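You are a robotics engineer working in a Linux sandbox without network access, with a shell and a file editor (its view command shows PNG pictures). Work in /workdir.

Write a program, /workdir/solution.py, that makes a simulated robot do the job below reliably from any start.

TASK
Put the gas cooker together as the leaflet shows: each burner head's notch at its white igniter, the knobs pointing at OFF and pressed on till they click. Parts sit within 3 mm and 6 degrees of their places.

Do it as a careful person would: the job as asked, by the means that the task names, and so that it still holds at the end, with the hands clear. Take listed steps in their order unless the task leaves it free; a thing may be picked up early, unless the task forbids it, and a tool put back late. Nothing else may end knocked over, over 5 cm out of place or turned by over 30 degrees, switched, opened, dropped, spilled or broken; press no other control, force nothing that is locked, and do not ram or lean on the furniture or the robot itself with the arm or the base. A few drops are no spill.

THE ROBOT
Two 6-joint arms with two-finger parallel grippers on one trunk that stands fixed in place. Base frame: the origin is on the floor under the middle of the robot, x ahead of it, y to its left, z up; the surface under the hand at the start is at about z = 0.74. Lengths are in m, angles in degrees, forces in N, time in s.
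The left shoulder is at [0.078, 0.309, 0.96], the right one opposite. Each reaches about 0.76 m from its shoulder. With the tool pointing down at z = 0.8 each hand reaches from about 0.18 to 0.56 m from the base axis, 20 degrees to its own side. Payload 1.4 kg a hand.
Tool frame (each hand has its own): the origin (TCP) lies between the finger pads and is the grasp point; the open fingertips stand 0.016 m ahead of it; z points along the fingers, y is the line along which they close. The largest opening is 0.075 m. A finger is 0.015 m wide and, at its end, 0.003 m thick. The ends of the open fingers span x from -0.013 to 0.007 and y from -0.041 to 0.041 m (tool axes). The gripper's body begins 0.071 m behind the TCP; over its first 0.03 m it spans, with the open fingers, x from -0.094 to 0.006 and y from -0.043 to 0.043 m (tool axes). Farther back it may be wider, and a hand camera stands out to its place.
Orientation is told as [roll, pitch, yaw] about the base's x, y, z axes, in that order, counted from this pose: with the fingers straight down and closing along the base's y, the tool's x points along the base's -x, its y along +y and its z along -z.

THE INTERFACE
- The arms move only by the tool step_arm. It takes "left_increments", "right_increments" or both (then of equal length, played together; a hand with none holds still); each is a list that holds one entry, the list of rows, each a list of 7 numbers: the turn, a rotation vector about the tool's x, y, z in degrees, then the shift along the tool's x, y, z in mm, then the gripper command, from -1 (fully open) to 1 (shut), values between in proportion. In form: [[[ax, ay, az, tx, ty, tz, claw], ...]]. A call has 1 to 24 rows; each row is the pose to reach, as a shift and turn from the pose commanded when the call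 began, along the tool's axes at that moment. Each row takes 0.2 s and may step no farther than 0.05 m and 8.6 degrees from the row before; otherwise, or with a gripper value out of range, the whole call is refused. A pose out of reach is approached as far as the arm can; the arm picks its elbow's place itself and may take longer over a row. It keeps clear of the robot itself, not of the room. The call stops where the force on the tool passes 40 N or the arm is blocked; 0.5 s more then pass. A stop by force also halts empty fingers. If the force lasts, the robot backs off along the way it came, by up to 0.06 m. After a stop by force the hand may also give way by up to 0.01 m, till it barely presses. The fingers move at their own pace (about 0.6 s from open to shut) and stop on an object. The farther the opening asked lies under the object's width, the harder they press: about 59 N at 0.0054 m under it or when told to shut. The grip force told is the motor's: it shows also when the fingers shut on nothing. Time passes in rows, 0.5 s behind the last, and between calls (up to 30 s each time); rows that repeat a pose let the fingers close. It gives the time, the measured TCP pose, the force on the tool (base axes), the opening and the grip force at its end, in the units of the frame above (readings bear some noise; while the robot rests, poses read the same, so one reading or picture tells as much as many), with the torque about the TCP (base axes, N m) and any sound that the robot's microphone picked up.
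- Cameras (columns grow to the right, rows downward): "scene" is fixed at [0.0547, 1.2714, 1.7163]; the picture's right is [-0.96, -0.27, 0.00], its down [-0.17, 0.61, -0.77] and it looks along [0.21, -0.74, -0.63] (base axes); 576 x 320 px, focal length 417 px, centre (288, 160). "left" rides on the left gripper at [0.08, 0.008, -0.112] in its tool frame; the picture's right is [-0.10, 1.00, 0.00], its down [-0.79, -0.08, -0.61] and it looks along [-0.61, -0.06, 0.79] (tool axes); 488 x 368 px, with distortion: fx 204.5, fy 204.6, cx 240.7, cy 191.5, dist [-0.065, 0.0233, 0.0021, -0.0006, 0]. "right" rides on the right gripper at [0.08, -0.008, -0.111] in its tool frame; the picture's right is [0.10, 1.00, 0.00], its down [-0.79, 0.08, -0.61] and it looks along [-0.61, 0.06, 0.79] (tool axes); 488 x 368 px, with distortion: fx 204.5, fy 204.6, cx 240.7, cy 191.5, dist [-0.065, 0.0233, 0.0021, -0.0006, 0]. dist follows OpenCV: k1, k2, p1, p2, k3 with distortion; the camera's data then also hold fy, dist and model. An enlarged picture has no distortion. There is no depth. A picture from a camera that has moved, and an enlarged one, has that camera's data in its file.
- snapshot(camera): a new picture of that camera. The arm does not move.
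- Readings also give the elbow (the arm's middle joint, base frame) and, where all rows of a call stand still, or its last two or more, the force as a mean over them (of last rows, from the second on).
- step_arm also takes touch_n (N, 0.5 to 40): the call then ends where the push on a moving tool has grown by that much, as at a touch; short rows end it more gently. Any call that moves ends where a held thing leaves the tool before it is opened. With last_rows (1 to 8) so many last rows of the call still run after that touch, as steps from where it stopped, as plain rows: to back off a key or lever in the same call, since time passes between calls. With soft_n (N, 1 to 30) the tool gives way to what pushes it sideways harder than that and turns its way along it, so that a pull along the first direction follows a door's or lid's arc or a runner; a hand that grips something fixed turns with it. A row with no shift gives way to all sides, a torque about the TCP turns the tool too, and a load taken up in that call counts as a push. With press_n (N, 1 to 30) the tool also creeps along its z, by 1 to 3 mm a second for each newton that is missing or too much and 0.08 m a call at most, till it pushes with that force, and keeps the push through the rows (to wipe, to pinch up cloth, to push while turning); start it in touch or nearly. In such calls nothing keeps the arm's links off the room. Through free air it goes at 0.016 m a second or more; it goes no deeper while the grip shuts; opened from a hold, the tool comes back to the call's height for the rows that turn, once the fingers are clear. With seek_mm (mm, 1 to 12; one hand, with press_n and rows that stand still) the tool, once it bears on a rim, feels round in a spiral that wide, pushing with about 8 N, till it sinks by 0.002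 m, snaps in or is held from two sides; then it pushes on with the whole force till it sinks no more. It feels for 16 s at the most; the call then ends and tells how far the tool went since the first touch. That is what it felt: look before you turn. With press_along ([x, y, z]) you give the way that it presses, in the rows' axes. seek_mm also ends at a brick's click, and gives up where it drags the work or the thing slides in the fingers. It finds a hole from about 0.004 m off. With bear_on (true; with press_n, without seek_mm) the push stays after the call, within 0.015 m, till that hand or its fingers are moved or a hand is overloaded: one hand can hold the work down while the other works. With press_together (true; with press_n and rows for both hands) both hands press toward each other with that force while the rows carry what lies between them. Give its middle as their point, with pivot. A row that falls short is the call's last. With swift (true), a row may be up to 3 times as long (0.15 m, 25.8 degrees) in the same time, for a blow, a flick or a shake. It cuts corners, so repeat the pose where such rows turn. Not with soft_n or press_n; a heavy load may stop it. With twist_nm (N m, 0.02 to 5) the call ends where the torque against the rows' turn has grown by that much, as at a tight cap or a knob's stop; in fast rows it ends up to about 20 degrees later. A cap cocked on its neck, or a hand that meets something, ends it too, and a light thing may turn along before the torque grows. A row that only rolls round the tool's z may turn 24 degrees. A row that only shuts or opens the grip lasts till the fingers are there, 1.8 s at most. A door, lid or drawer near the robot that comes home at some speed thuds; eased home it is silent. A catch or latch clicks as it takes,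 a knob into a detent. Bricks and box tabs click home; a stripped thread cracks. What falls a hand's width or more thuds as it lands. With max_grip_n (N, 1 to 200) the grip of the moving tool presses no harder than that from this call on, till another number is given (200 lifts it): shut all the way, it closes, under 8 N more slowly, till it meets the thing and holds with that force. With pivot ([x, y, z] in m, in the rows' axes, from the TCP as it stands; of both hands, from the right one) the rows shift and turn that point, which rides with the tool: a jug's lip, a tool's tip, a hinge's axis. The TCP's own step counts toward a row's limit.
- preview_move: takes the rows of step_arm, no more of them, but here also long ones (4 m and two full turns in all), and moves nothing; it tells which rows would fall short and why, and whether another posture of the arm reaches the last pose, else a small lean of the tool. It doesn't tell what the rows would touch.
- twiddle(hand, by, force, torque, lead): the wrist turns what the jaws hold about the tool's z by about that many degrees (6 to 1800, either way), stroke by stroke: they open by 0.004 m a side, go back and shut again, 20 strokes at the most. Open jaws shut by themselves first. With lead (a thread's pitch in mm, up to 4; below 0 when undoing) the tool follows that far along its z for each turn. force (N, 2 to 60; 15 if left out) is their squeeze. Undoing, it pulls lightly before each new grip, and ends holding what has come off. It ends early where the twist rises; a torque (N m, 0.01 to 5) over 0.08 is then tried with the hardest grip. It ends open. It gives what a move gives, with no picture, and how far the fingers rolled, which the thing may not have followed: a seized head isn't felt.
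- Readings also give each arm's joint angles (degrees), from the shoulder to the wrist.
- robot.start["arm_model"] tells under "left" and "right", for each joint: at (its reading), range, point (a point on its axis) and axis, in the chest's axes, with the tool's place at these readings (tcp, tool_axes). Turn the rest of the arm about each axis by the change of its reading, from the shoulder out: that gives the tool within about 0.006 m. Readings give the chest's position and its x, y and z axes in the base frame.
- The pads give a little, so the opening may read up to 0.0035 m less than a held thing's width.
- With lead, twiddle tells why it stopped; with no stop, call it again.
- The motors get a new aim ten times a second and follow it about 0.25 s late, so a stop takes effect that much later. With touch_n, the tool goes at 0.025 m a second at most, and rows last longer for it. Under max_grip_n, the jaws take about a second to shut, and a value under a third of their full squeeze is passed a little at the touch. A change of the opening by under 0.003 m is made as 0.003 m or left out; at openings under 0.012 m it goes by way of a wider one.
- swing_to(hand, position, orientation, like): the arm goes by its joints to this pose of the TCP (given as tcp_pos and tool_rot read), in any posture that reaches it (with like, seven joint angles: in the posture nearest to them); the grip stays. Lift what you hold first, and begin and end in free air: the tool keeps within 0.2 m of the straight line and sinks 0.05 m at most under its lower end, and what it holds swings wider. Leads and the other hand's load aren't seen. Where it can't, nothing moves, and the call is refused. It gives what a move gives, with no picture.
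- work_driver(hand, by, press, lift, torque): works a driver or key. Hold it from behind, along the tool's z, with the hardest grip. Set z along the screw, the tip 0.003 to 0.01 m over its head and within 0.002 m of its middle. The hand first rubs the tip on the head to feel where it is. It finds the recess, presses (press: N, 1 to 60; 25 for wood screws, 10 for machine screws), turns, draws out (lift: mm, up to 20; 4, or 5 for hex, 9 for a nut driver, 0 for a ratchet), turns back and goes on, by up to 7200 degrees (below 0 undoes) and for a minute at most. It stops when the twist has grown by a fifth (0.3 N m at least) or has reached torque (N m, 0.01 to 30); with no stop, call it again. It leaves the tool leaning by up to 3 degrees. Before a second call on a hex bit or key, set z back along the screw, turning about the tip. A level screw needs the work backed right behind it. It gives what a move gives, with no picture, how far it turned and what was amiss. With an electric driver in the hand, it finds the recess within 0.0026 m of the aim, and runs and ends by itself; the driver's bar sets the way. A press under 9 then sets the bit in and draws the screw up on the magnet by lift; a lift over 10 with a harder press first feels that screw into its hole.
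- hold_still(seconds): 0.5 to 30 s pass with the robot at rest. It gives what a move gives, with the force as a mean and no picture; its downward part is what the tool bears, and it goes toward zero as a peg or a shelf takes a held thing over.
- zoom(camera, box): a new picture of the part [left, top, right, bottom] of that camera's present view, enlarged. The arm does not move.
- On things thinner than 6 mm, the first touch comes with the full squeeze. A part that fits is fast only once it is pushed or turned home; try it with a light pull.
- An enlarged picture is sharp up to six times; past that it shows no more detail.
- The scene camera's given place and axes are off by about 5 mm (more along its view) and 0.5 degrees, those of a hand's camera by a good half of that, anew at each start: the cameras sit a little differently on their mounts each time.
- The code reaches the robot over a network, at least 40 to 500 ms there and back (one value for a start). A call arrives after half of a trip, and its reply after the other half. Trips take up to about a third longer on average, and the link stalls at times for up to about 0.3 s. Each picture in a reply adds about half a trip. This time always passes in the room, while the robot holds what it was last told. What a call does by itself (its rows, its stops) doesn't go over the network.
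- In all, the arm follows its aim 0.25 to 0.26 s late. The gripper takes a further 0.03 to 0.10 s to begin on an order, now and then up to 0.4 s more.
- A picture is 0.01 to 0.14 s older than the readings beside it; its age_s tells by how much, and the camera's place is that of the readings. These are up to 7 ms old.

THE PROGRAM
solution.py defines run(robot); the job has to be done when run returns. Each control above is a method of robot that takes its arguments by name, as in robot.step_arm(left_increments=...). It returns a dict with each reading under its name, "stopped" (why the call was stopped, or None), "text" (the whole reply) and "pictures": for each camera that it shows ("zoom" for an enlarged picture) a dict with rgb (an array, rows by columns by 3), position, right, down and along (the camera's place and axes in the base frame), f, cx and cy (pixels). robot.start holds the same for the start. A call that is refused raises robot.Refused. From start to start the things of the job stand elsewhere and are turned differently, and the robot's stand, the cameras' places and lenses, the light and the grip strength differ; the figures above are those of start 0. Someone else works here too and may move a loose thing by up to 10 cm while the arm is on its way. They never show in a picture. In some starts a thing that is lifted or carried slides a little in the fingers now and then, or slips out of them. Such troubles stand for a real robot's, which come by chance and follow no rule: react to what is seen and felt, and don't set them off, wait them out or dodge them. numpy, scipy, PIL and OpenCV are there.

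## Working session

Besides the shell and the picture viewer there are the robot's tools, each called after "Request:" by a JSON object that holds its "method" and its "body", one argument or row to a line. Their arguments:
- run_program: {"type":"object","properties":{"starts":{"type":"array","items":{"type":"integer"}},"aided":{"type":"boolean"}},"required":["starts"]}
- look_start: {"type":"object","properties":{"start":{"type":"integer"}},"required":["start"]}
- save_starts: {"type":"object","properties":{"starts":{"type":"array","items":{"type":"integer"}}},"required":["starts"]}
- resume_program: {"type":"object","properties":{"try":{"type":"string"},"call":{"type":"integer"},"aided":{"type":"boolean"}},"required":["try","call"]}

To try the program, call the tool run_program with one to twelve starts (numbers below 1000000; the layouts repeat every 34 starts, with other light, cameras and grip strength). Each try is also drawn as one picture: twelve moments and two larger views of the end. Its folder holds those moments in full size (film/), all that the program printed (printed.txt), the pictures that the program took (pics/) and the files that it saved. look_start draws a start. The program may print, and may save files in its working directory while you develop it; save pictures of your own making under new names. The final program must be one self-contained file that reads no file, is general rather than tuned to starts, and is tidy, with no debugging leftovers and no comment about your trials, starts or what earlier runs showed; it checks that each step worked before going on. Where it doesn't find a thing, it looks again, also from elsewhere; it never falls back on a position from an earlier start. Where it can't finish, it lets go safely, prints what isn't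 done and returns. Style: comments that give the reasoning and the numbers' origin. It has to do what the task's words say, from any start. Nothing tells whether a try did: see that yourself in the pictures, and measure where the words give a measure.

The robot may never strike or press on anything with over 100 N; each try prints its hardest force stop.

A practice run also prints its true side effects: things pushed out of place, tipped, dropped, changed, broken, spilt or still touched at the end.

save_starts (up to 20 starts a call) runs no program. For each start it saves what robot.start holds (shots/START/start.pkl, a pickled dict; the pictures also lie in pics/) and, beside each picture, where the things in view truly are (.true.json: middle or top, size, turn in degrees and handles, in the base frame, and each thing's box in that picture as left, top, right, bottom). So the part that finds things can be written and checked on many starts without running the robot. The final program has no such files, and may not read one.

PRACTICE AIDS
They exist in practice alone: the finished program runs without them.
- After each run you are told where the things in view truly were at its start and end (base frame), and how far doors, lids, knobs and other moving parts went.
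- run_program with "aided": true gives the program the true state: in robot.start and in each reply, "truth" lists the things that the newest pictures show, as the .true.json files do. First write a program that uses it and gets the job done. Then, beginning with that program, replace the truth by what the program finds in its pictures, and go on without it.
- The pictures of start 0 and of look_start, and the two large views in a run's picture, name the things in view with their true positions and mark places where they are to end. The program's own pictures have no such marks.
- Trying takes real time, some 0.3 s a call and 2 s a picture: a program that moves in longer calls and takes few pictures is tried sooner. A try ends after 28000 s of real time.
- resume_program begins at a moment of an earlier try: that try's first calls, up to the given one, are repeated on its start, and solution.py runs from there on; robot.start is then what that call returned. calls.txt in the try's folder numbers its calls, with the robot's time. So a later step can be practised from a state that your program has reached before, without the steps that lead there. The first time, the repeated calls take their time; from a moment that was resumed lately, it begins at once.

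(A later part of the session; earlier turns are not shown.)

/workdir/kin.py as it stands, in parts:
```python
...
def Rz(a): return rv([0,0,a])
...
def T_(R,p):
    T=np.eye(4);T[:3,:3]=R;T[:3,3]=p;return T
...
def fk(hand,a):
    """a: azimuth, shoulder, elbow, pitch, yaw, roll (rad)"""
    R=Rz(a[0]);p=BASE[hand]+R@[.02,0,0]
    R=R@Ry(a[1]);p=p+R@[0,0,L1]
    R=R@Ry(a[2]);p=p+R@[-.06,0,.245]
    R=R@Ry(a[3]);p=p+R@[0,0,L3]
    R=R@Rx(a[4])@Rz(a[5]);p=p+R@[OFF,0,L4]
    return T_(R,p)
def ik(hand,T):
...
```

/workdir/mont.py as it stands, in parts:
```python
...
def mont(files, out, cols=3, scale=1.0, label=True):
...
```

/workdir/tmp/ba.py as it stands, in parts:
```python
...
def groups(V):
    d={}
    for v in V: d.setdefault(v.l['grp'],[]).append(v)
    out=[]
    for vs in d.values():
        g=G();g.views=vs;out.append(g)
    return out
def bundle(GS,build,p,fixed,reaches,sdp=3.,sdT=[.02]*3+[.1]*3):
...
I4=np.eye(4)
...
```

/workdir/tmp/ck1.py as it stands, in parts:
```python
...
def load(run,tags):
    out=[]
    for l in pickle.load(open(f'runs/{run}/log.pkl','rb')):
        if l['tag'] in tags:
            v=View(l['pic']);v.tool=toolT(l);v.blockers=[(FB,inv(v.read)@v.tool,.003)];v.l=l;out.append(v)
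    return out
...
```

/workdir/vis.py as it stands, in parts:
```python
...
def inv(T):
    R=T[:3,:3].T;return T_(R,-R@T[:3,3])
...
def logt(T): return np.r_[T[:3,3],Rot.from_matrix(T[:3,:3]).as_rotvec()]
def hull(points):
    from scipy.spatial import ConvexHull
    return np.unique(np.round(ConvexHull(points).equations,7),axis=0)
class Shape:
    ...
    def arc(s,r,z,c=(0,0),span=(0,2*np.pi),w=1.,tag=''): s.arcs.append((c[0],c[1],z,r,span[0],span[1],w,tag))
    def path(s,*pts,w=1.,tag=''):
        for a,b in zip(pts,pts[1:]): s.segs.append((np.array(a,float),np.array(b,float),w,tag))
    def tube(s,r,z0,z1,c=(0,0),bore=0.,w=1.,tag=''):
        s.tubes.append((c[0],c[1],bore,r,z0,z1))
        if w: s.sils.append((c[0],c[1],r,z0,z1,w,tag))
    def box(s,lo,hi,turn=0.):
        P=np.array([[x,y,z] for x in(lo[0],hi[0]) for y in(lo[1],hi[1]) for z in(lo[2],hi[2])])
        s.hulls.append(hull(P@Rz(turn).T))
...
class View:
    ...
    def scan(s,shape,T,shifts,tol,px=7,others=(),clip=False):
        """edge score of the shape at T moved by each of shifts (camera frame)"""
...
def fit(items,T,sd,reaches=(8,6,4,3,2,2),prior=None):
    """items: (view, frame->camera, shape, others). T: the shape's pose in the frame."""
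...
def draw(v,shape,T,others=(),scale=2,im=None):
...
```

View /workdir/tmp/m.png

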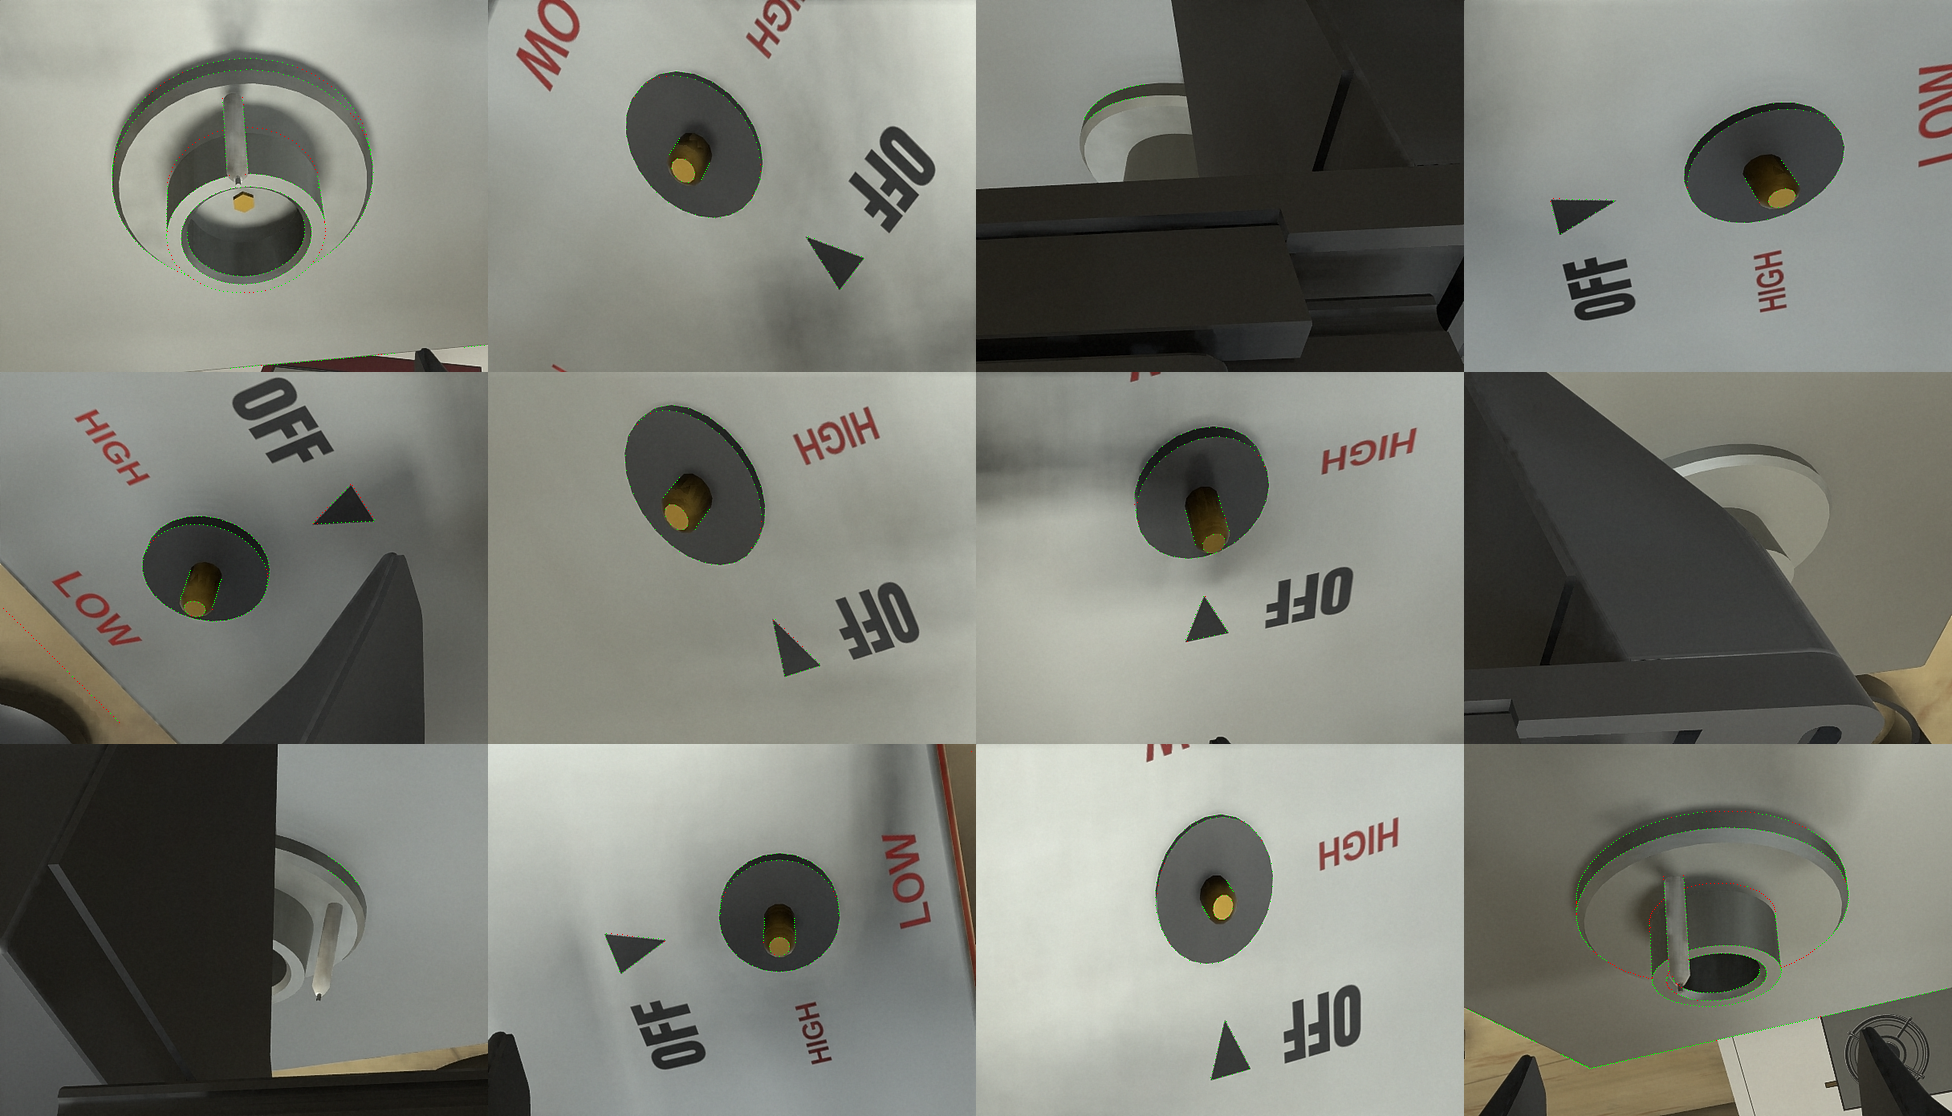

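```bash
cd /workdir; cat > geo.py <<'EOF'
from vis import *
mm=1e-3
CK=dict(hx=196.,hx2=196.,hy=124.6,hy2=124.6,bx0=-102.,bx1=102.,by=39.5,rb=34.,hb=4.,rb2=32.,hb2=6.,ro0=20.,ri0=16.4,ro1=16.,ri1=12.4,hc=20.,ig0=28.,ig1=22.,rig=2.25,hig=28.,
 sx0=-46.,sx1=46.,sy=-86.5,rd=11.,hd=3.,rs=2.8,hs=14.5,rst=1.8,t0=22.,t1=33.,tw=4.5,ch=1.5,pin=33.)
def cooker(p):
    p={k:v*mm for k,v in p.items()};s=Shape();hx,hy=p['hx'],p['hy']
    s.path((-hx,-p['hy2'],0),(p['hx2'],-p['hy2'],0),(p['hx2'],hy,0),(-hx,hy,0),(-hx,-p['hy2'],0),w=.4)
    for i in(0,1):
        c=(p[f'bx{i}'],p['by']);ro,ri=p[f'ro{i}'],p[f'ri{i}'];g=(c[0],c[1]-p[f'ig{i}'])
        s.arc(p['rb'],0,c,w=.5);s.arc(p['rb'],p['hb'],c);s.tube(p['rb'],0,p['hb'],c);s.arc(p['rb2'],p['hb2'],c);s.tube(p['rb2'],0,p['hb2'],c,w=0)
        s.arc(ro,p['hb2'],c,w=.5);s.arc(ro,p['hc'],c);s.arc(ri,p['hc'],c);s.arc(ri-p['ch'],p['hc']-p['ch'],c);s.tube(ro,p['hb2'],p['hc'],c,ri);s.tube(ri,0,p['hc']-p['ch'],c,ri-p['ch'],w=0)
        s.tube(p['rig'],p['hb2'],p['hig'],g)
        c=(p[f'sx{i}'],p['sy'])
        s.arc(p['rd'],0,c);s.arc(p['rd'],p['hd'],c);s.tube(p['rd'],0,p['hd'],c,w=0)
        s.tube(p['rs'],p['hd'],p['hs']-.002,c);s.arc(p['rst'],p['hs'],c)
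        a,b,d=(c[0],c[1]+p['t0'],0),(c[0]+p['tw'],c[1]+p['t1'],0),(c[0]-p['tw'],c[1]+p['t1'],0)
        s.path(a,b,d,a)
    return s
TRAY=dict(R=68.,h=14.,t=1.5,r1=63.,r2=54.5,rh=34.8,tf=2.)
def tray(p):
    p={k:v*mm for k,v in p.items()};s=Shape()
    s.arc(p['R'],p['h']);s.arc(p['R'],p['h']-p['t'],w=.5);s.arc(p['r1'],p['h']);s.arc(p['r2'],p['tf']);s.arc(p['rh'],p['tf']);s.arc(p['rh'],0,w=.5)
    s.tube(p['R'],p['h']-p['t'],p['h'],bore=p['r1'],w=0);s.tube(p['r2'],0,p['tf'],bore=p['rh'],w=0);s.tube(p['r1']-.002,.006,.009,bore=p['r1']-.003,w=0)
    return s
HEADS=dict(R=22.5,h=26.,z0=12.,rc=13.6,ch=1.,dp=6.,nw=4.,nr=18.5,rs=10.4)
HEADL=dict(R=28.5,h=26.,z0=12.,rc=19.6,ch=1.,dp=6.,nw=4.,nr=24.5,rs=14.4)
def head(p):
    p={k:v*mm for k,v in p.items()};s=Shape();R,h,w=p['R'],p['h'],p['nw'];a=np.arcsin(w/R);x=R*np.cos(a)
    sp=(-np.pi/2+a,1.5*np.pi-a)
    s.arc(R,h,span=sp);s.arc(R,p['z0'],span=sp,w=.5);s.tube(R,p['z0'],h,bore=p['rc']);s.tube(p['rc'],p['z0'],h-p['ch'],bore=p['rc']-p['ch'],w=0);s.tube(p['rc'],p['z0'],h-p['dp'],w=0)
    s.arc(p['rc'],h);s.arc(p['rc']-p['ch'],h-p['ch']);s.arc(p['rc']-p['ch'],h-p['dp'],w=.5)
    s.path((-w,-x,h),(-w,-p['nr'],h),(w,-p['nr'],h),(w,-x,h),w=2,tag='key')
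    s.tube(p['rs'],.002,p['z0'],w=.5)
    return s
RING=dict(R=28.5,h=15.,z0=5.,rc=12.6,ch=1.)
def ring(p):
    p={k:v*mm for k,v in p.items()};s=Shape();R,h=p['R'],p['h']
    s.arc(R,h);s.arc(R,p['z0'],w=.5);s.tube(R,p['z0'],h,bore=p['rc']);s.tube(p['rc'],0,h-p['ch'],bore=p['rc']-p['ch'],w=0)
    s.arc(p['rc'],h);s.arc(p['rc']-p['ch'],h-p['ch']);s.arc(p['rc']-p['ch'],0,w=.3)
    return s
CAPL=dict(R=29.5,h=11.,z0=5.);CAPS=dict(R=23.5,h=11.,z0=5.)
def cap(p):
    p={k:v*mm for k,v in p.items()};s=Shape();R,h=p['R'],p['h']
    s.arc(R,h);s.arc(R,p['z0']);s.tube(R,p['z0'],h)
    return s
KNOB=dict(R=17.,hb=9.,L=18.,W=6.5,h=21.,rr=3.,w0=3.,w1=16.,ww=1.2,hw=21.2)
def knob(p):
    p={k:v*mm for k,v in p.items()};s=Shape();R,hb,L,W,h,r=(p[k] for k in('R','hb','L','W','h','rr'))
    s.arc(R,hb);s.arc(R,0);s.tube(R,0,hb)
    s.hulls.append(hull([(x*(W-a),y*(L-b),z) for x in(-1,1) for y in(-1,1) for a,b,z in((0,r*.6,hb),(r*.6,0,hb),(0,r*.6,h-r*.6),(r*.6,0,h-r*.6),(r*.6,r*.6,h))]))
    w=p['ww'];z=p['hw'];s.path((-w,p['w0'],z),(-w,p['w1'],z),(w,p['w1'],z),(w,p['w0'],z),(-w,p['w0'],z),w=2,tag='key')
    return s
SUP=dict(ro=70.,ri=67.,hr=9.,u0=67.,u1=73.,t=1.5,h=60.,ha=53.,a0=28.)
def support(p):
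    p={k:v*mm for k,v in p.items()};s=Shape();t,h,ha,u0,u1,a0=(p[k] for k in('t','h','ha','u0','u1','a0'))
    for r in(p['ro'],p['ri']): s.arc(r,0);s.arc(r,p['hr'])
    s.tube(p['ro'],0,p['hr'],bore=p['ri'],w=0)
    for k in range(4):
        Q=Rz(k*np.pi/2);s.box((u0,-t,0),(u1,t,h),k*np.pi/2);s.box((a0,-t,ha),(u1,t,h),k*np.pi/2)
        for y in(-t,t):
            s.path(*[Q@(x,y,z) for x,z in((u1,0),(u1,h),(a0,h),(a0,ha),(u0,ha),(u0,p['hr']))],tag='key')
    return s
EOF
cat > tmp/pa.py <<'EOF'
import sys; sys.path[:0]=['/workdir','/workdir/tmp']
from ba import *
off=np.radians([-.1,-1.7,3.3,-4.7,-.6,.9])
def camtrue(v): return fk('left',ik('left',v.tool)+off)@inv(v.tool)@v.read
def find(v,sh,T0,yaws,rng=.015):
    g=np.arange(-rng,rng+1e-9,.001);S=np.array([(x,y,z) for x in g for y in g for z in(-.006,-.003,0,.003,.006)])@T0[:3,:3].T;c=[]
    for a in yaws:
        T=T0@T_(Rz(np.radians(a)),[0,0,0]);sc=v.scan(sh,T,S,6,clip=True);i=np.argmax(sc);T[:3,3]+=S[i];c.append((sc[i],T))
    c.sort(key=lambda x:-x[0])
    return max([fit([(v,I4,sh,())],T,[.01]*3+[.02,.02,.1],(12,10,8,6,4,3,2,2)) for _,T in c[:3]],key=lambda r:r[1])
A=load('008_start2',['p%d'%i for i in range(12)])
ims=[]
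for tags,build,p,fixed,yaws in [(['p1'],tray,TRAY,['R','h'],[0]),(['p7'],head,HEADS,['R','h'],[0,90,180,270]),(['p2'],head,HEADL,['R','h'],[0,90,180,270]),(['p3'],ring,RING,['R','h'],[0]),(['p4'],cap,CAPL,['R','h'],[0]),(['p8'],cap,CAPS,['R','h'],[0]),(['p10','p11'],knob,KNOB,['R','hb'],[0,90,180,270]),(['p5'],support,SUP,['u1','h'],[0,45])]:
    if len(sys.argv)>1 and build.__name__ not in sys.argv: continue
    GS=groups([v for v in A if v.l['tag'] in tags and v.dist is None]);sh=build(p)
    for g in GS:
        v=g.views[0];t=v.l['P'];P=T_(Rz(np.radians(t['yaw'])),[*t['centre'][:2],.74]);g.T0=inv(camtrue(v))@P
        g.T,q,_,_=find(v,sh,g.T0,yaws);print('%.2f'%q,end=' ')
    print()
    p=bundle(GS,build,p,fixed,[8,8,6,6,5,4,4,3,3,2,2]);sh=build(p)
    for g in GS: x=logt(inv(g.T0)@g.T);print('   ',np.round(x[:3]*1e3,1),np.round(np.degrees(x[3:]),1))
    ims+=[draw(g.views[0],sh,g.T,scale=1) for g in GS[:2 if len(sys.argv)==1 else 8]]
mont(ims,'tmp/m.png',4)
EOF
python3 tmp/ba.py; python3 tmp/pa.py
```

```text
0.80 0.77 | 0.81 0.77 | 0.83 0.78 | 0.83 0.81 | 0.80 0.77 | 0.84 0.82 | 0.85 0.82 | 0.77 0.76 | 0.81 0.77 | 0.74 0.78 | 0.83 0.82 | 0.82 0.79 | hx=196.00, hx2=196.23, hy=124.65, hy2=124.65, bx0=-102.00, bx1=101.82, by=39.42, rb=33.93, hb=3.98, rb2=32.09, hb2=5.93, ro0=19.96, ri0=16.40, ro1=15.96, ri1=12.41, hc=19.92, ig0=27.91, ig1=21.96, rig=2.24, hig=28.00, sx0=-45.99, sx1=45.92, sy=-86.44, rd=10.95, hd=2.92, rs=2.76, hs=14.42, rst=1.77, t0=22.07, t1=32.85, tw=4.42, ch=1.52, pin=33.00
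0.84 0.68 0.82 0.83 
R=68.00, h=14.00, t=-0.00, r1=63.40, r2=54.46, rh=34.63, tf=3.04
    [-5.  -1.5  3.8] [-0.5 -0.7 -0. ]
    [-2.   2.3  1.4] [-0.7 -0.3  0. ]
    [-1.3 -1.5  2.4] [-1.1 -0.6 -0. ]
    [-5.1 -0.9  2.6] [-0.7 -0.  -0. ]
0.63 0.63 0.65 0.60 0.63 
R=22.50, h=26.00, z0=13.28, rc=13.85, ch=1.18, dp=6.85, nw=4.09, nr=18.13, rs=10.40
    [1.5 2.  2.4] [ 0.1 -0.4  0.4]
    [ 1.7  5.5 -0.8] [-0.  -0.3  0.4]
    [ 1.1 -1.2  6.6] [ 0.6 -0.6  0.4]
    [6.7 0.4 1.8] [-0.3 -0.5  0.3]
    [-2.8  0.5  2. ] [-0.1 -0.   0.7]
0.46 0.40 0.38 0.39 
R=28.50, h=26.00, z0=13.23, rc=18.83, ch=-0.00, dp=8.88, nw=4.53, nr=24.13, rs=14.40
    [4.8 5.3 5.9] [-0.2  0.4  1.1]
    [2.5 9.4 3.4] [-0.6  0.3 -1.6]
    [8.9 7.8 5.2] [-0.6 -0.   1.2]
    [3.7 3.8 5.1] [-0.8  0.5  1.5]
0.64 0.68 0.63 0.65 
R=28.50, h=15.00, z0=6.15, rc=12.93, ch=1.18
    [-1.6 -7.3  4.4] [ 0.4 -0.1 -0.1]
    [  2.3 -10.3   1.5] [ 0.4 -0.1  0. ]
    [ -4.  -10.7   3.5] [0.4 0.2 0. ]
    [-0.7 -4.5  3.7] [ 0.7 -0.1  0.1]
0.81 0.85 1.00 0.89 0.93 
R=29.50, h=11.00, z0=4.98
    [-0.1  1.1  2.5] [-0.3 -0.6  0. ]
    [2.  1.7 0.1] [-0.5 -0.1 -0. ]
    [-4.  -1.1  4.5] [ 0.2 -1.   0. ]
    [ 0.7 -2.2  0.3] [-0.9 -0.1 -0. ]
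    [-3.   1.3  0.4] [-0.2  0.1  0. ]
0.93 0.84 0.99 0.85 0.86 
R=23.50, h=11.00, z0=4.96
    [-5.6  0.3  1.4] [-0.2 -0.1  0. ]
    [-6.9 -2.6 -0.1] [-0.  -0.2  0. ]
    [-5.6  3.4  5. ] [-2.4  1.1 -0. ]
    [-9.1  0.8  1.3] [ 0.3 -0.   0. ]
    [-4.1  0.5  1.4] [-0.  -0.6  0. ]
0.48 0.72 0.73 0.39 0.41 0.42 0.47 0.72 0.49 0.42 
R=17.00, hb=9.00, L=18.00, W=6.50, h=21.00, rr=3.00, w0=3.84, w1=16.50, ww=1.06, hw=20.25
    [ 3.7 -3.6  6.9] [-0.7 -4.7 -0.4]
    [ 7.7 -4.   1. ] [-1.  -3.5  2.5]
    [-3.1 -3.5  2.6] [-0.3 -0.1  0.8]
    [ 0.3 -9.4  2.8] [-3.1 -4.6  0.7]
    [0.1 1.4 2.6] [ 4.  -4.2 -0.6]
    [6.  2.3 4.5] [ 4.5 -3.4 -0.3]
    [7.8 6.9 1.4] [ 2.6 -1.8 -0.1]
    [ 4.5 -3.1  3. ] [-1.  -1.8  0.4]
    [11.4 -2.4  5.5] [-0.7 -5.3 -0.5]
    [-0.7  2.   6.1] [2.8 4.3 2. ]
0.30 0.31 0.42 0.37 
ro=68.37, ri=68.37, hr=14.58, u0=66.82, u1=73.00, t=1.39, h=60.00, ha=51.40, a0=32.96
    [ 0.4 -2.8 10.9] [-1.6 -0.9 45.3]
    [1.3 1.4 5.9] [-1.9 -0.1 43.7]
    [ 6.7 -1.1  9.9] [ 0.  -0.7 45.3]
    [  0.4 -11.2   7.3] [ 4.9  2.3 45.5]
```

View /workdir/tmp/m.png

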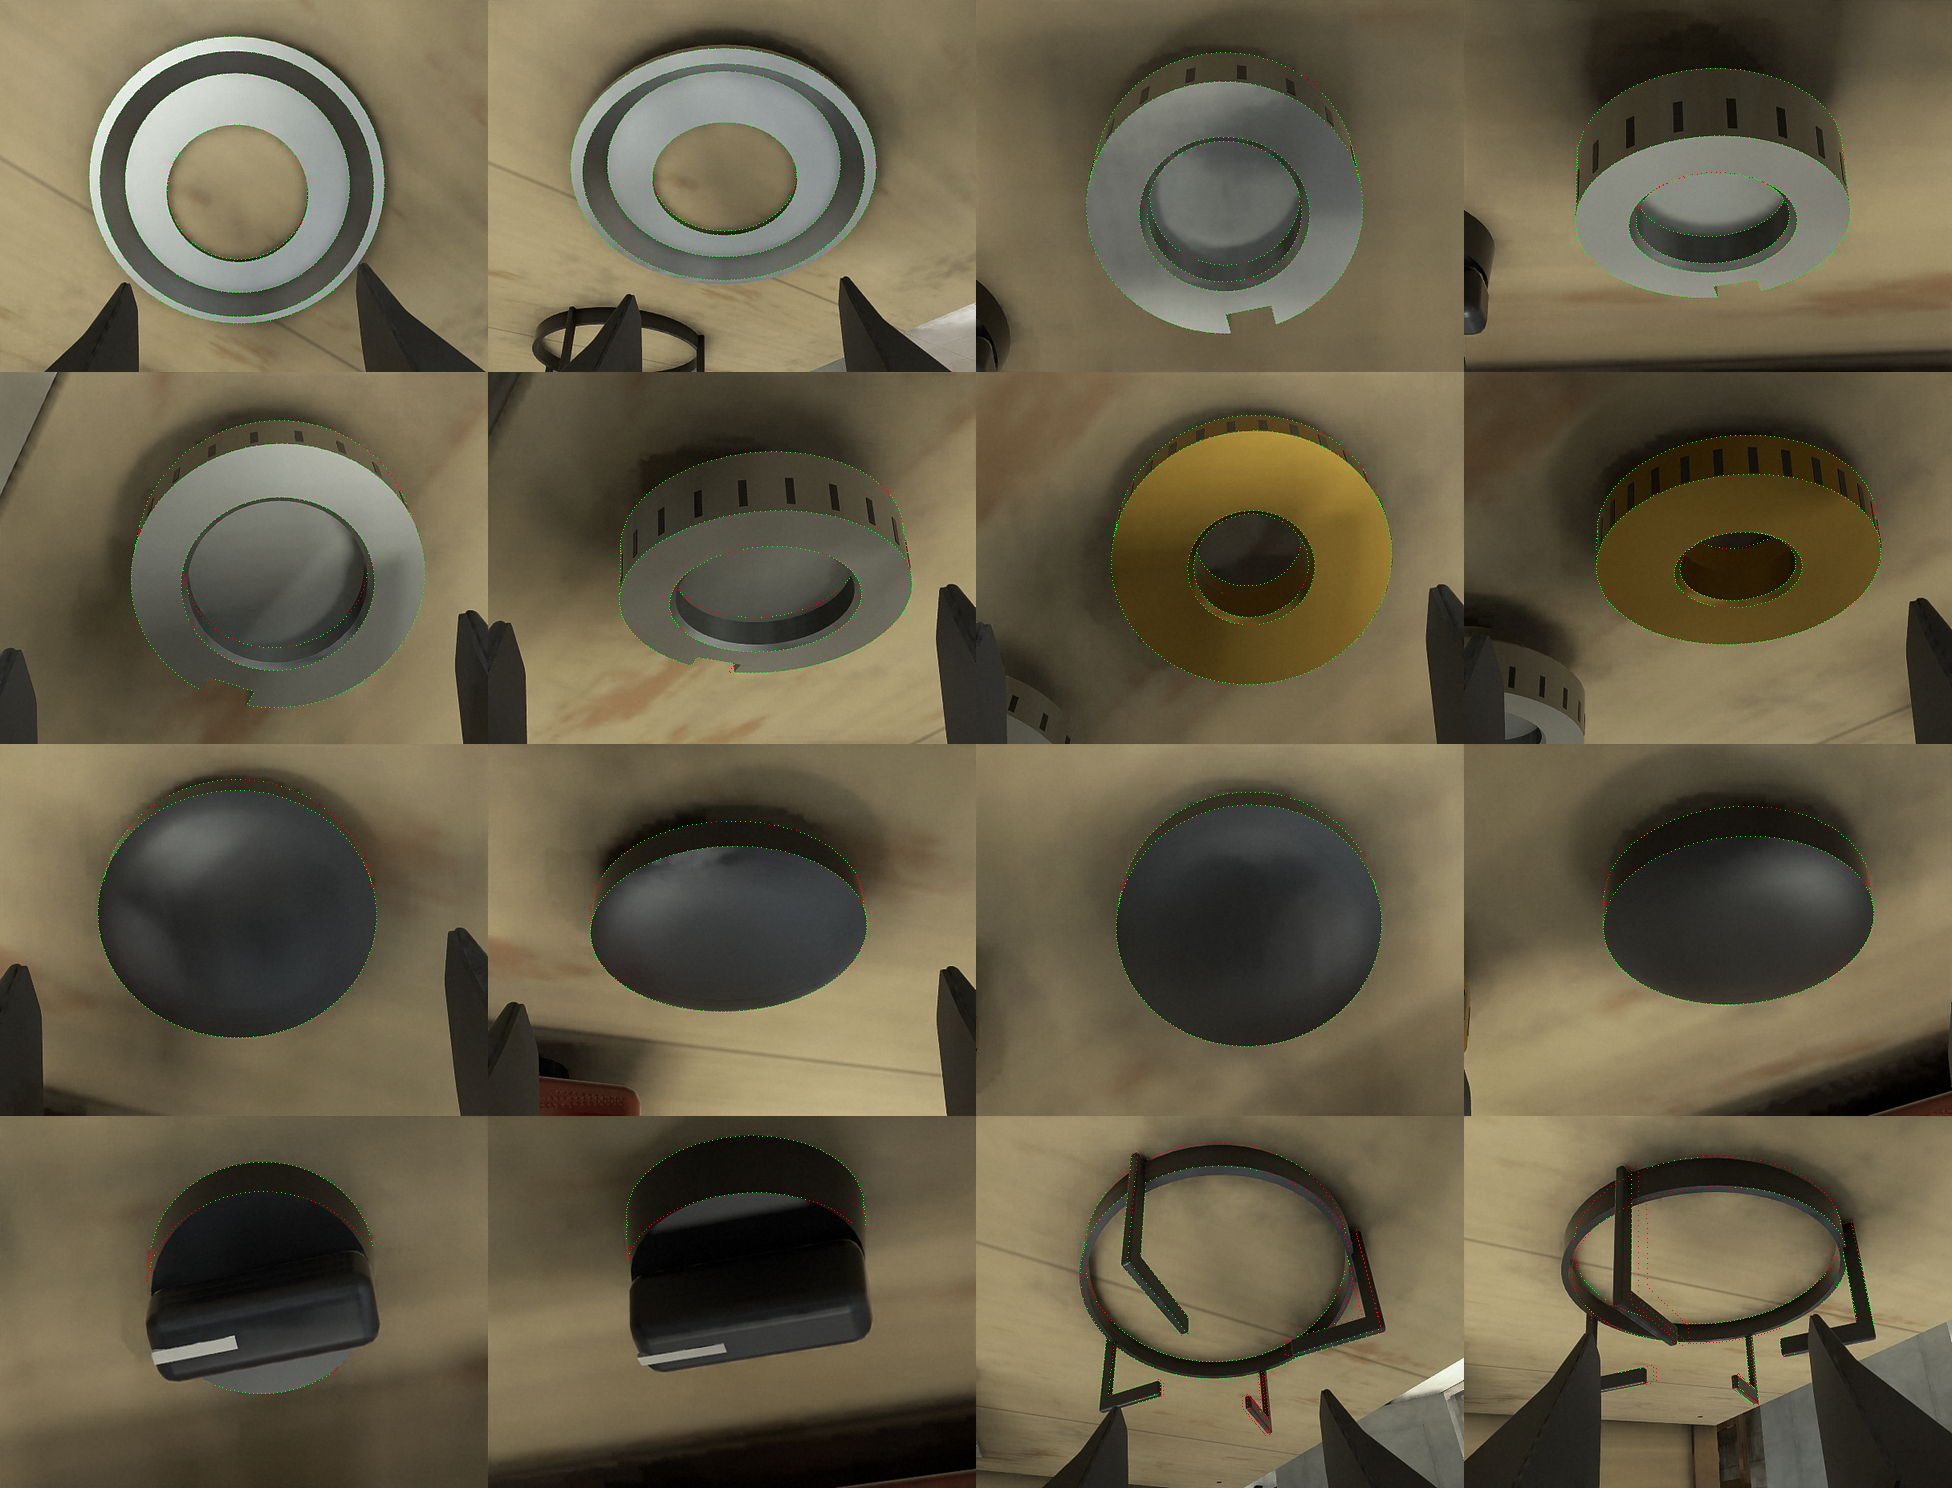

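```bash
cd /workdir; ls; ls tmp runs; cat kin.py; cat dev.py; cat solution.py
```

```text
__pycache__
dev.py
geo.py
kin.py
mont.py
pics
runs
shots
solution.py
start0
tmp
vis.py
runs:
003_start2
004_start2
005_start2
006_start2
007_start10
007_start2
007_start5
008_start2

tmp:
ba.py
bp.py
ck1.py
ckT2.pkl
ckp.pkl
err.pkl
err.py
k.py
m.png
m2.png
pa.py
st.py
import numpy as np
from scipy.spatial.transform import Rotation as Rot
R0=np.diag([-1.,1.,-1.])
def rpy2R(r): return Rot.from_euler('xyz',r,degrees=True).as_matrix()@R0
def R2rpy(R): return Rot.from_matrix(R@R0).as_euler('xyz',degrees=True)
def rv(v): return Rot.from_rotvec(v).as_matrix()
def Rz(a): return rv([0,0,a])
def Ry(a): return rv([0,a,0])
def Rx(a): return rv([a,0,0])
def T_(R,p):
    T=np.eye(4);T[:3,:3]=R;T[:3,3]=p;return T
BASE={'left':np.array([.06,.3,.96]),'right':np.array([.06,-.3,.96])}
L1=.264; L2=np.hypot(.06,.245); B2=np.arctan2(.06,.245); L3=.0741; L4=.1663; OFF=.044
def fk(hand,a):
    """a: azimuth, shoulder, elbow, pitch, yaw, roll (rad)"""
    R=Rz(a[0]);p=BASE[hand]+R@[.02,0,0]
    R=R@Ry(a[1]);p=p+R@[0,0,L1]
    R=R@Ry(a[2]);p=p+R@[-.06,0,.245]
    R=R@Ry(a[3]);p=p+R@[0,0,L3]
    R=R@Rx(a[4])@Rz(a[5]);p=p+R@[OFF,0,L4]
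    return T_(R,p)
def ik(hand,T):
    R=T[:3,:3];w=T[:3,3]-R@[OFF,0,L4]-BASE[hand]
    a0=np.arctan2(w[1],w[0]);Q=Rz(-a0)@R;w=Rz(-a0)@w
    a4=-np.arcsin(np.clip(Q[1,2],-1,1));ph=np.arctan2(Q[0,2],Q[2,2])%(2*np.pi)
    M=Rx(-a4)@Ry(-ph)@Q;a5=np.arctan2(M[1,0],M[0,0])
    u=w[0]-.02-L3*np.sin(ph);v=w[2]-L3*np.cos(ph);d=np.hypot(u,v)
    c=(d*d-L1*L1-L2*L2)/(2*L1*L2)
    if abs(c)>1: return None
    e=np.arccos(c);a1=np.arctan2(u,v)-np.arctan2(L2*np.sin(e),L1+L2*np.cos(e))
    a2=e+B2
    return np.array([a0,a1,a2,ph-a1-a2,a4,a5])
def from_read(hand,j):
    j=np.radians(j)
    if hand=='left': return np.array([-j[0],j[1],j[3],j[4],np.pi/2-j[5],-j[6]])
    return np.array([j[0],j[1],j[3],j[4],j[5]-np.pi/2,j[6]])
if __name__=='__main__':
    import pickle
    np.set_printoptions(precision=4,suppress=True,linewidth=200)
    for s in [0,3,5]:
        d=pickle.load(open(f'shots/{s}/start.pkl','rb'))
        for h in ['left','right']:
            a=from_read(h,d['arm_model'][h]['at']);T=fk(h,a)
            print(h,T[:3,3],R2rpy(T[:3,:3]),d[h+'_tcp_pos'],d[h+'_tool_rot'],np.degrees(a),np.degrees(ik(h,T)))
import sys,os,time,pickle
from kin import *
np.set_printoptions(precision=4,suppress=True,linewidth=200)
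def down(az,tilt,roll):
    return Rz(np.radians(az))@Ry(np.pi-np.radians(tilt))@Rz(np.radians(roll))
LIM=np.radians([[-140,140],[-85,115],[16,172],[-86,86],[-86,86],[-116,116]])
def ok(h,T):
    a=ik(h,T)
    return a is not None and np.all(a>LIM[:,0]) and np.all(a<LIM[:,1])
def project(p,X):
    X=np.asarray(X,float)-p['position']
    x,y,z=X@p['right'],X@p['down'],X@p['along']
    x,y=x/z,y/z
    if 'dist' in p:
        k1,k2,p1,p2,k3=p['dist'];r2=x*x+y*y;k=1+k1*r2+k2*r2*r2
        x,y=x*k+2*p1*x*y+p2*(r2+2*x*x),y*k+p1*(r2+2*y*y)+2*p2*x*y
    return np.stack([p['f']*x+p['cx'],p.get('fy',p['f'])*y+p['cy']],-1)
class D:
    def __init__(s,robot):
        s.robot=robot;s.r=robot.start;s.log=[];s.t0=time.time()
    def sw(s,h,p,R):
        if not ok(h,T_(R,p)): print('my ik says no',p,R2rpy(R)); return None
        try: r=s.robot.swing_to(hand=h,position=list(map(float,p)),orientation=list(map(float,R2rpy(R))))
        except s.robot.Refused as e: print('refused',p,R2rpy(R),e); return None
        print('swing',np.array(p),R2rpy(R),'->',r[h+'_tcp_pos'],r[h+'_tool_rot'],r[h+'_force'],r['time'],r['stopped'])
        s.r=r;return r
    def snap(s,h,box=None,tag=''):
        r=s.robot.snapshot(camera=h) if box is None else s.robot.zoom(camera=h,box=[float(b) for b in box])
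        p=list(r['pictures'].values())[0]
        s.log.append(dict(pic=p,read={k:v for k,v in s.r.items() if k not in('pictures','text')},truth=r.get('truth'),tag=tag,cam=h))
        return p
    def save(s): pickle.dump(s.log,open('log.pkl','wb'))
import sys
sys.path.insert(0,'/workdir')
from dev import *
from vis import *
def run(robot):
    d=D(robot);out=open('out.txt','w');sys.stdout=out
    tr=robot.start['truth']
    ck=tr[0];Rc=Rz(np.radians(ck['yaw']));C=np.array(ck['centre'])-Rc@[.015,0,0];C[2]=.8
    CK=T_(Rc,C);off=np.radians([-.1,-1.7,3.3,-4.7,-.6,.9]);grp=[0]
    d.sw('right',[.3,-.35,1.0],down(0,0,0))
    def go(p,R):
        a=ik('left',T_(R,p))
        if a is None: return False
        T=fk('left',a-off)
        if d.sw('left',T[:3,3],T[:3,:3]) is None: return False
        d.r=robot.hold_still(seconds=.5);return True
    def shoot(tag,feats):
        grp[0]+=1
        pic=d.snap('left',tag=tag);d.log[-1]['grp']=grp[0]
        Tr=T_(rpy2R(d.r['left_tool_rot']),d.r['left_tcp_pos']);Tt=fk('left',ik('left',Tr)+off);E=Tt@inv(Tr)
        q=dict(pic);q['position']=app(E,pic['position'])
        for k in('right','down','along'): q[k]=E[:3,:3]@pic[k]
        for name,P,size in feats:
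            uv=project(q,P);z=(P-q['position'])@q['along']
            if z<.04 or not(25<uv[0]<463 and 20<uv[1]<270): continue
            r=max(31,size/z*204*.5+7);u=np.clip(uv[0],r*1.33,487-r*1.33);v=np.clip(uv[1],r,367-r)
            d.snap('left',[u-r*1.33,v-r,u+r*1.33,v+r],tag=tag);d.log[-1].update(grp=grp[0],feat=name)
    F=[('b0',app(CK,[-.102,.039,.01]),.08),('b1',app(CK,[.102,.039,.01]),.08),('s0',app(CK,[-.046,-.075,.005]),.055),('s1',app(CK,[.046,-.075,.005]),.055)]
    for tx,ty,tz,az,tilt,roll in [(-.1,.04,.07,0,25,0),(-.1,.0,.07,0,0,80),(-.1,.04,.07,0,10,-70),(-.05,.0,.09,0,15,40),(.1,.02,.07,-20,30,0),(.08,.02,.07,-20,20,-85),(.05,.0,.08,-20,12,85),(0,0,.1,-10,20,0),(0,-.06,.05,-10,20,0),(0,-.08,.05,-10,-10,0),(-.04,-.08,.05,-10,0,90),(.04,-.08,.05,-10,0,-90),(0,-.03,.12,-10,10,0),(-.1,.03,.05,0,36,0),(.1,.03,.05,-20,38,0)]:
        if go(app(CK,[tx,ty,tz]),down(az,tilt,roll)):
            shoot('ck',F);d.snap('left',[70,0,410,256],tag='ck');d.log[-1]['grp']=grp[0]
    go([.42,.4,.92],down(10,10,0))
    for i in(1,5,4,7,11,10,8,3,2):
        for tilt,roll,up,back in ([(0,0,.05,0),(28,0,.045,.02),(-22,0,.05,-.02),(10,80,.05,0),(10,-80,.05,0)] if i!=5 else [(30,0,.08,.03),(35,0,.06,.06),(28,80,.08,.0),(28,-80,.08,0),(20,40,.1,.04)]):
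            t=[t for t in d.r['truth'] if t['name']==tr[i]['name']];t=min(t,key=lambda t:np.linalg.norm(np.subtract(t['centre'],tr[i]['centre']))) if t else tr[i]
            P=np.array(t['centre']);az=np.degrees(np.arctan2(P[1]-.3,P[0]-.06))
            if i==1: up+=.04
            if i in(4,11,10) and roll: up+=.03
            p=P+[0,0,up]-back*np.array([np.cos(np.radians(az)),np.sin(np.radians(az)),0])
            if go(p,down(az,tilt,roll)):
                shoot('p%d'%i,[('p',P,t['size'][0]*1.15)]);d.log[-1]['P']=t
        go([P[0]*.8,P[1]*.8+.06,.9],down(az,5,0))
    d.sw('left',[.36,.12,.95],down(-30,0,0))
    d.sw('right',[.34,-.08,.93],down(80,50,0))
    for roll in(0,-60,30,110):
        d.sw('left',[.36,.12,.95],down(-30,0,roll));d.snap('right',[100,0,380,210],tag='grip');d.snap('right',tag='grip');d.snap('scene',[100,60,300,260],tag='grip')
    for g in(0,1):
        d.r=robot.step_arm(left_increments=[[[0,0,0,0,0,0,g]]*5]);print(d.r['left_width']);d.snap('right',[100,0,380,210],tag='grip');d.snap('left',[140,120,340,270],tag='own')
    d.save();out.close();sys.stdout=sys.__stdout__
```

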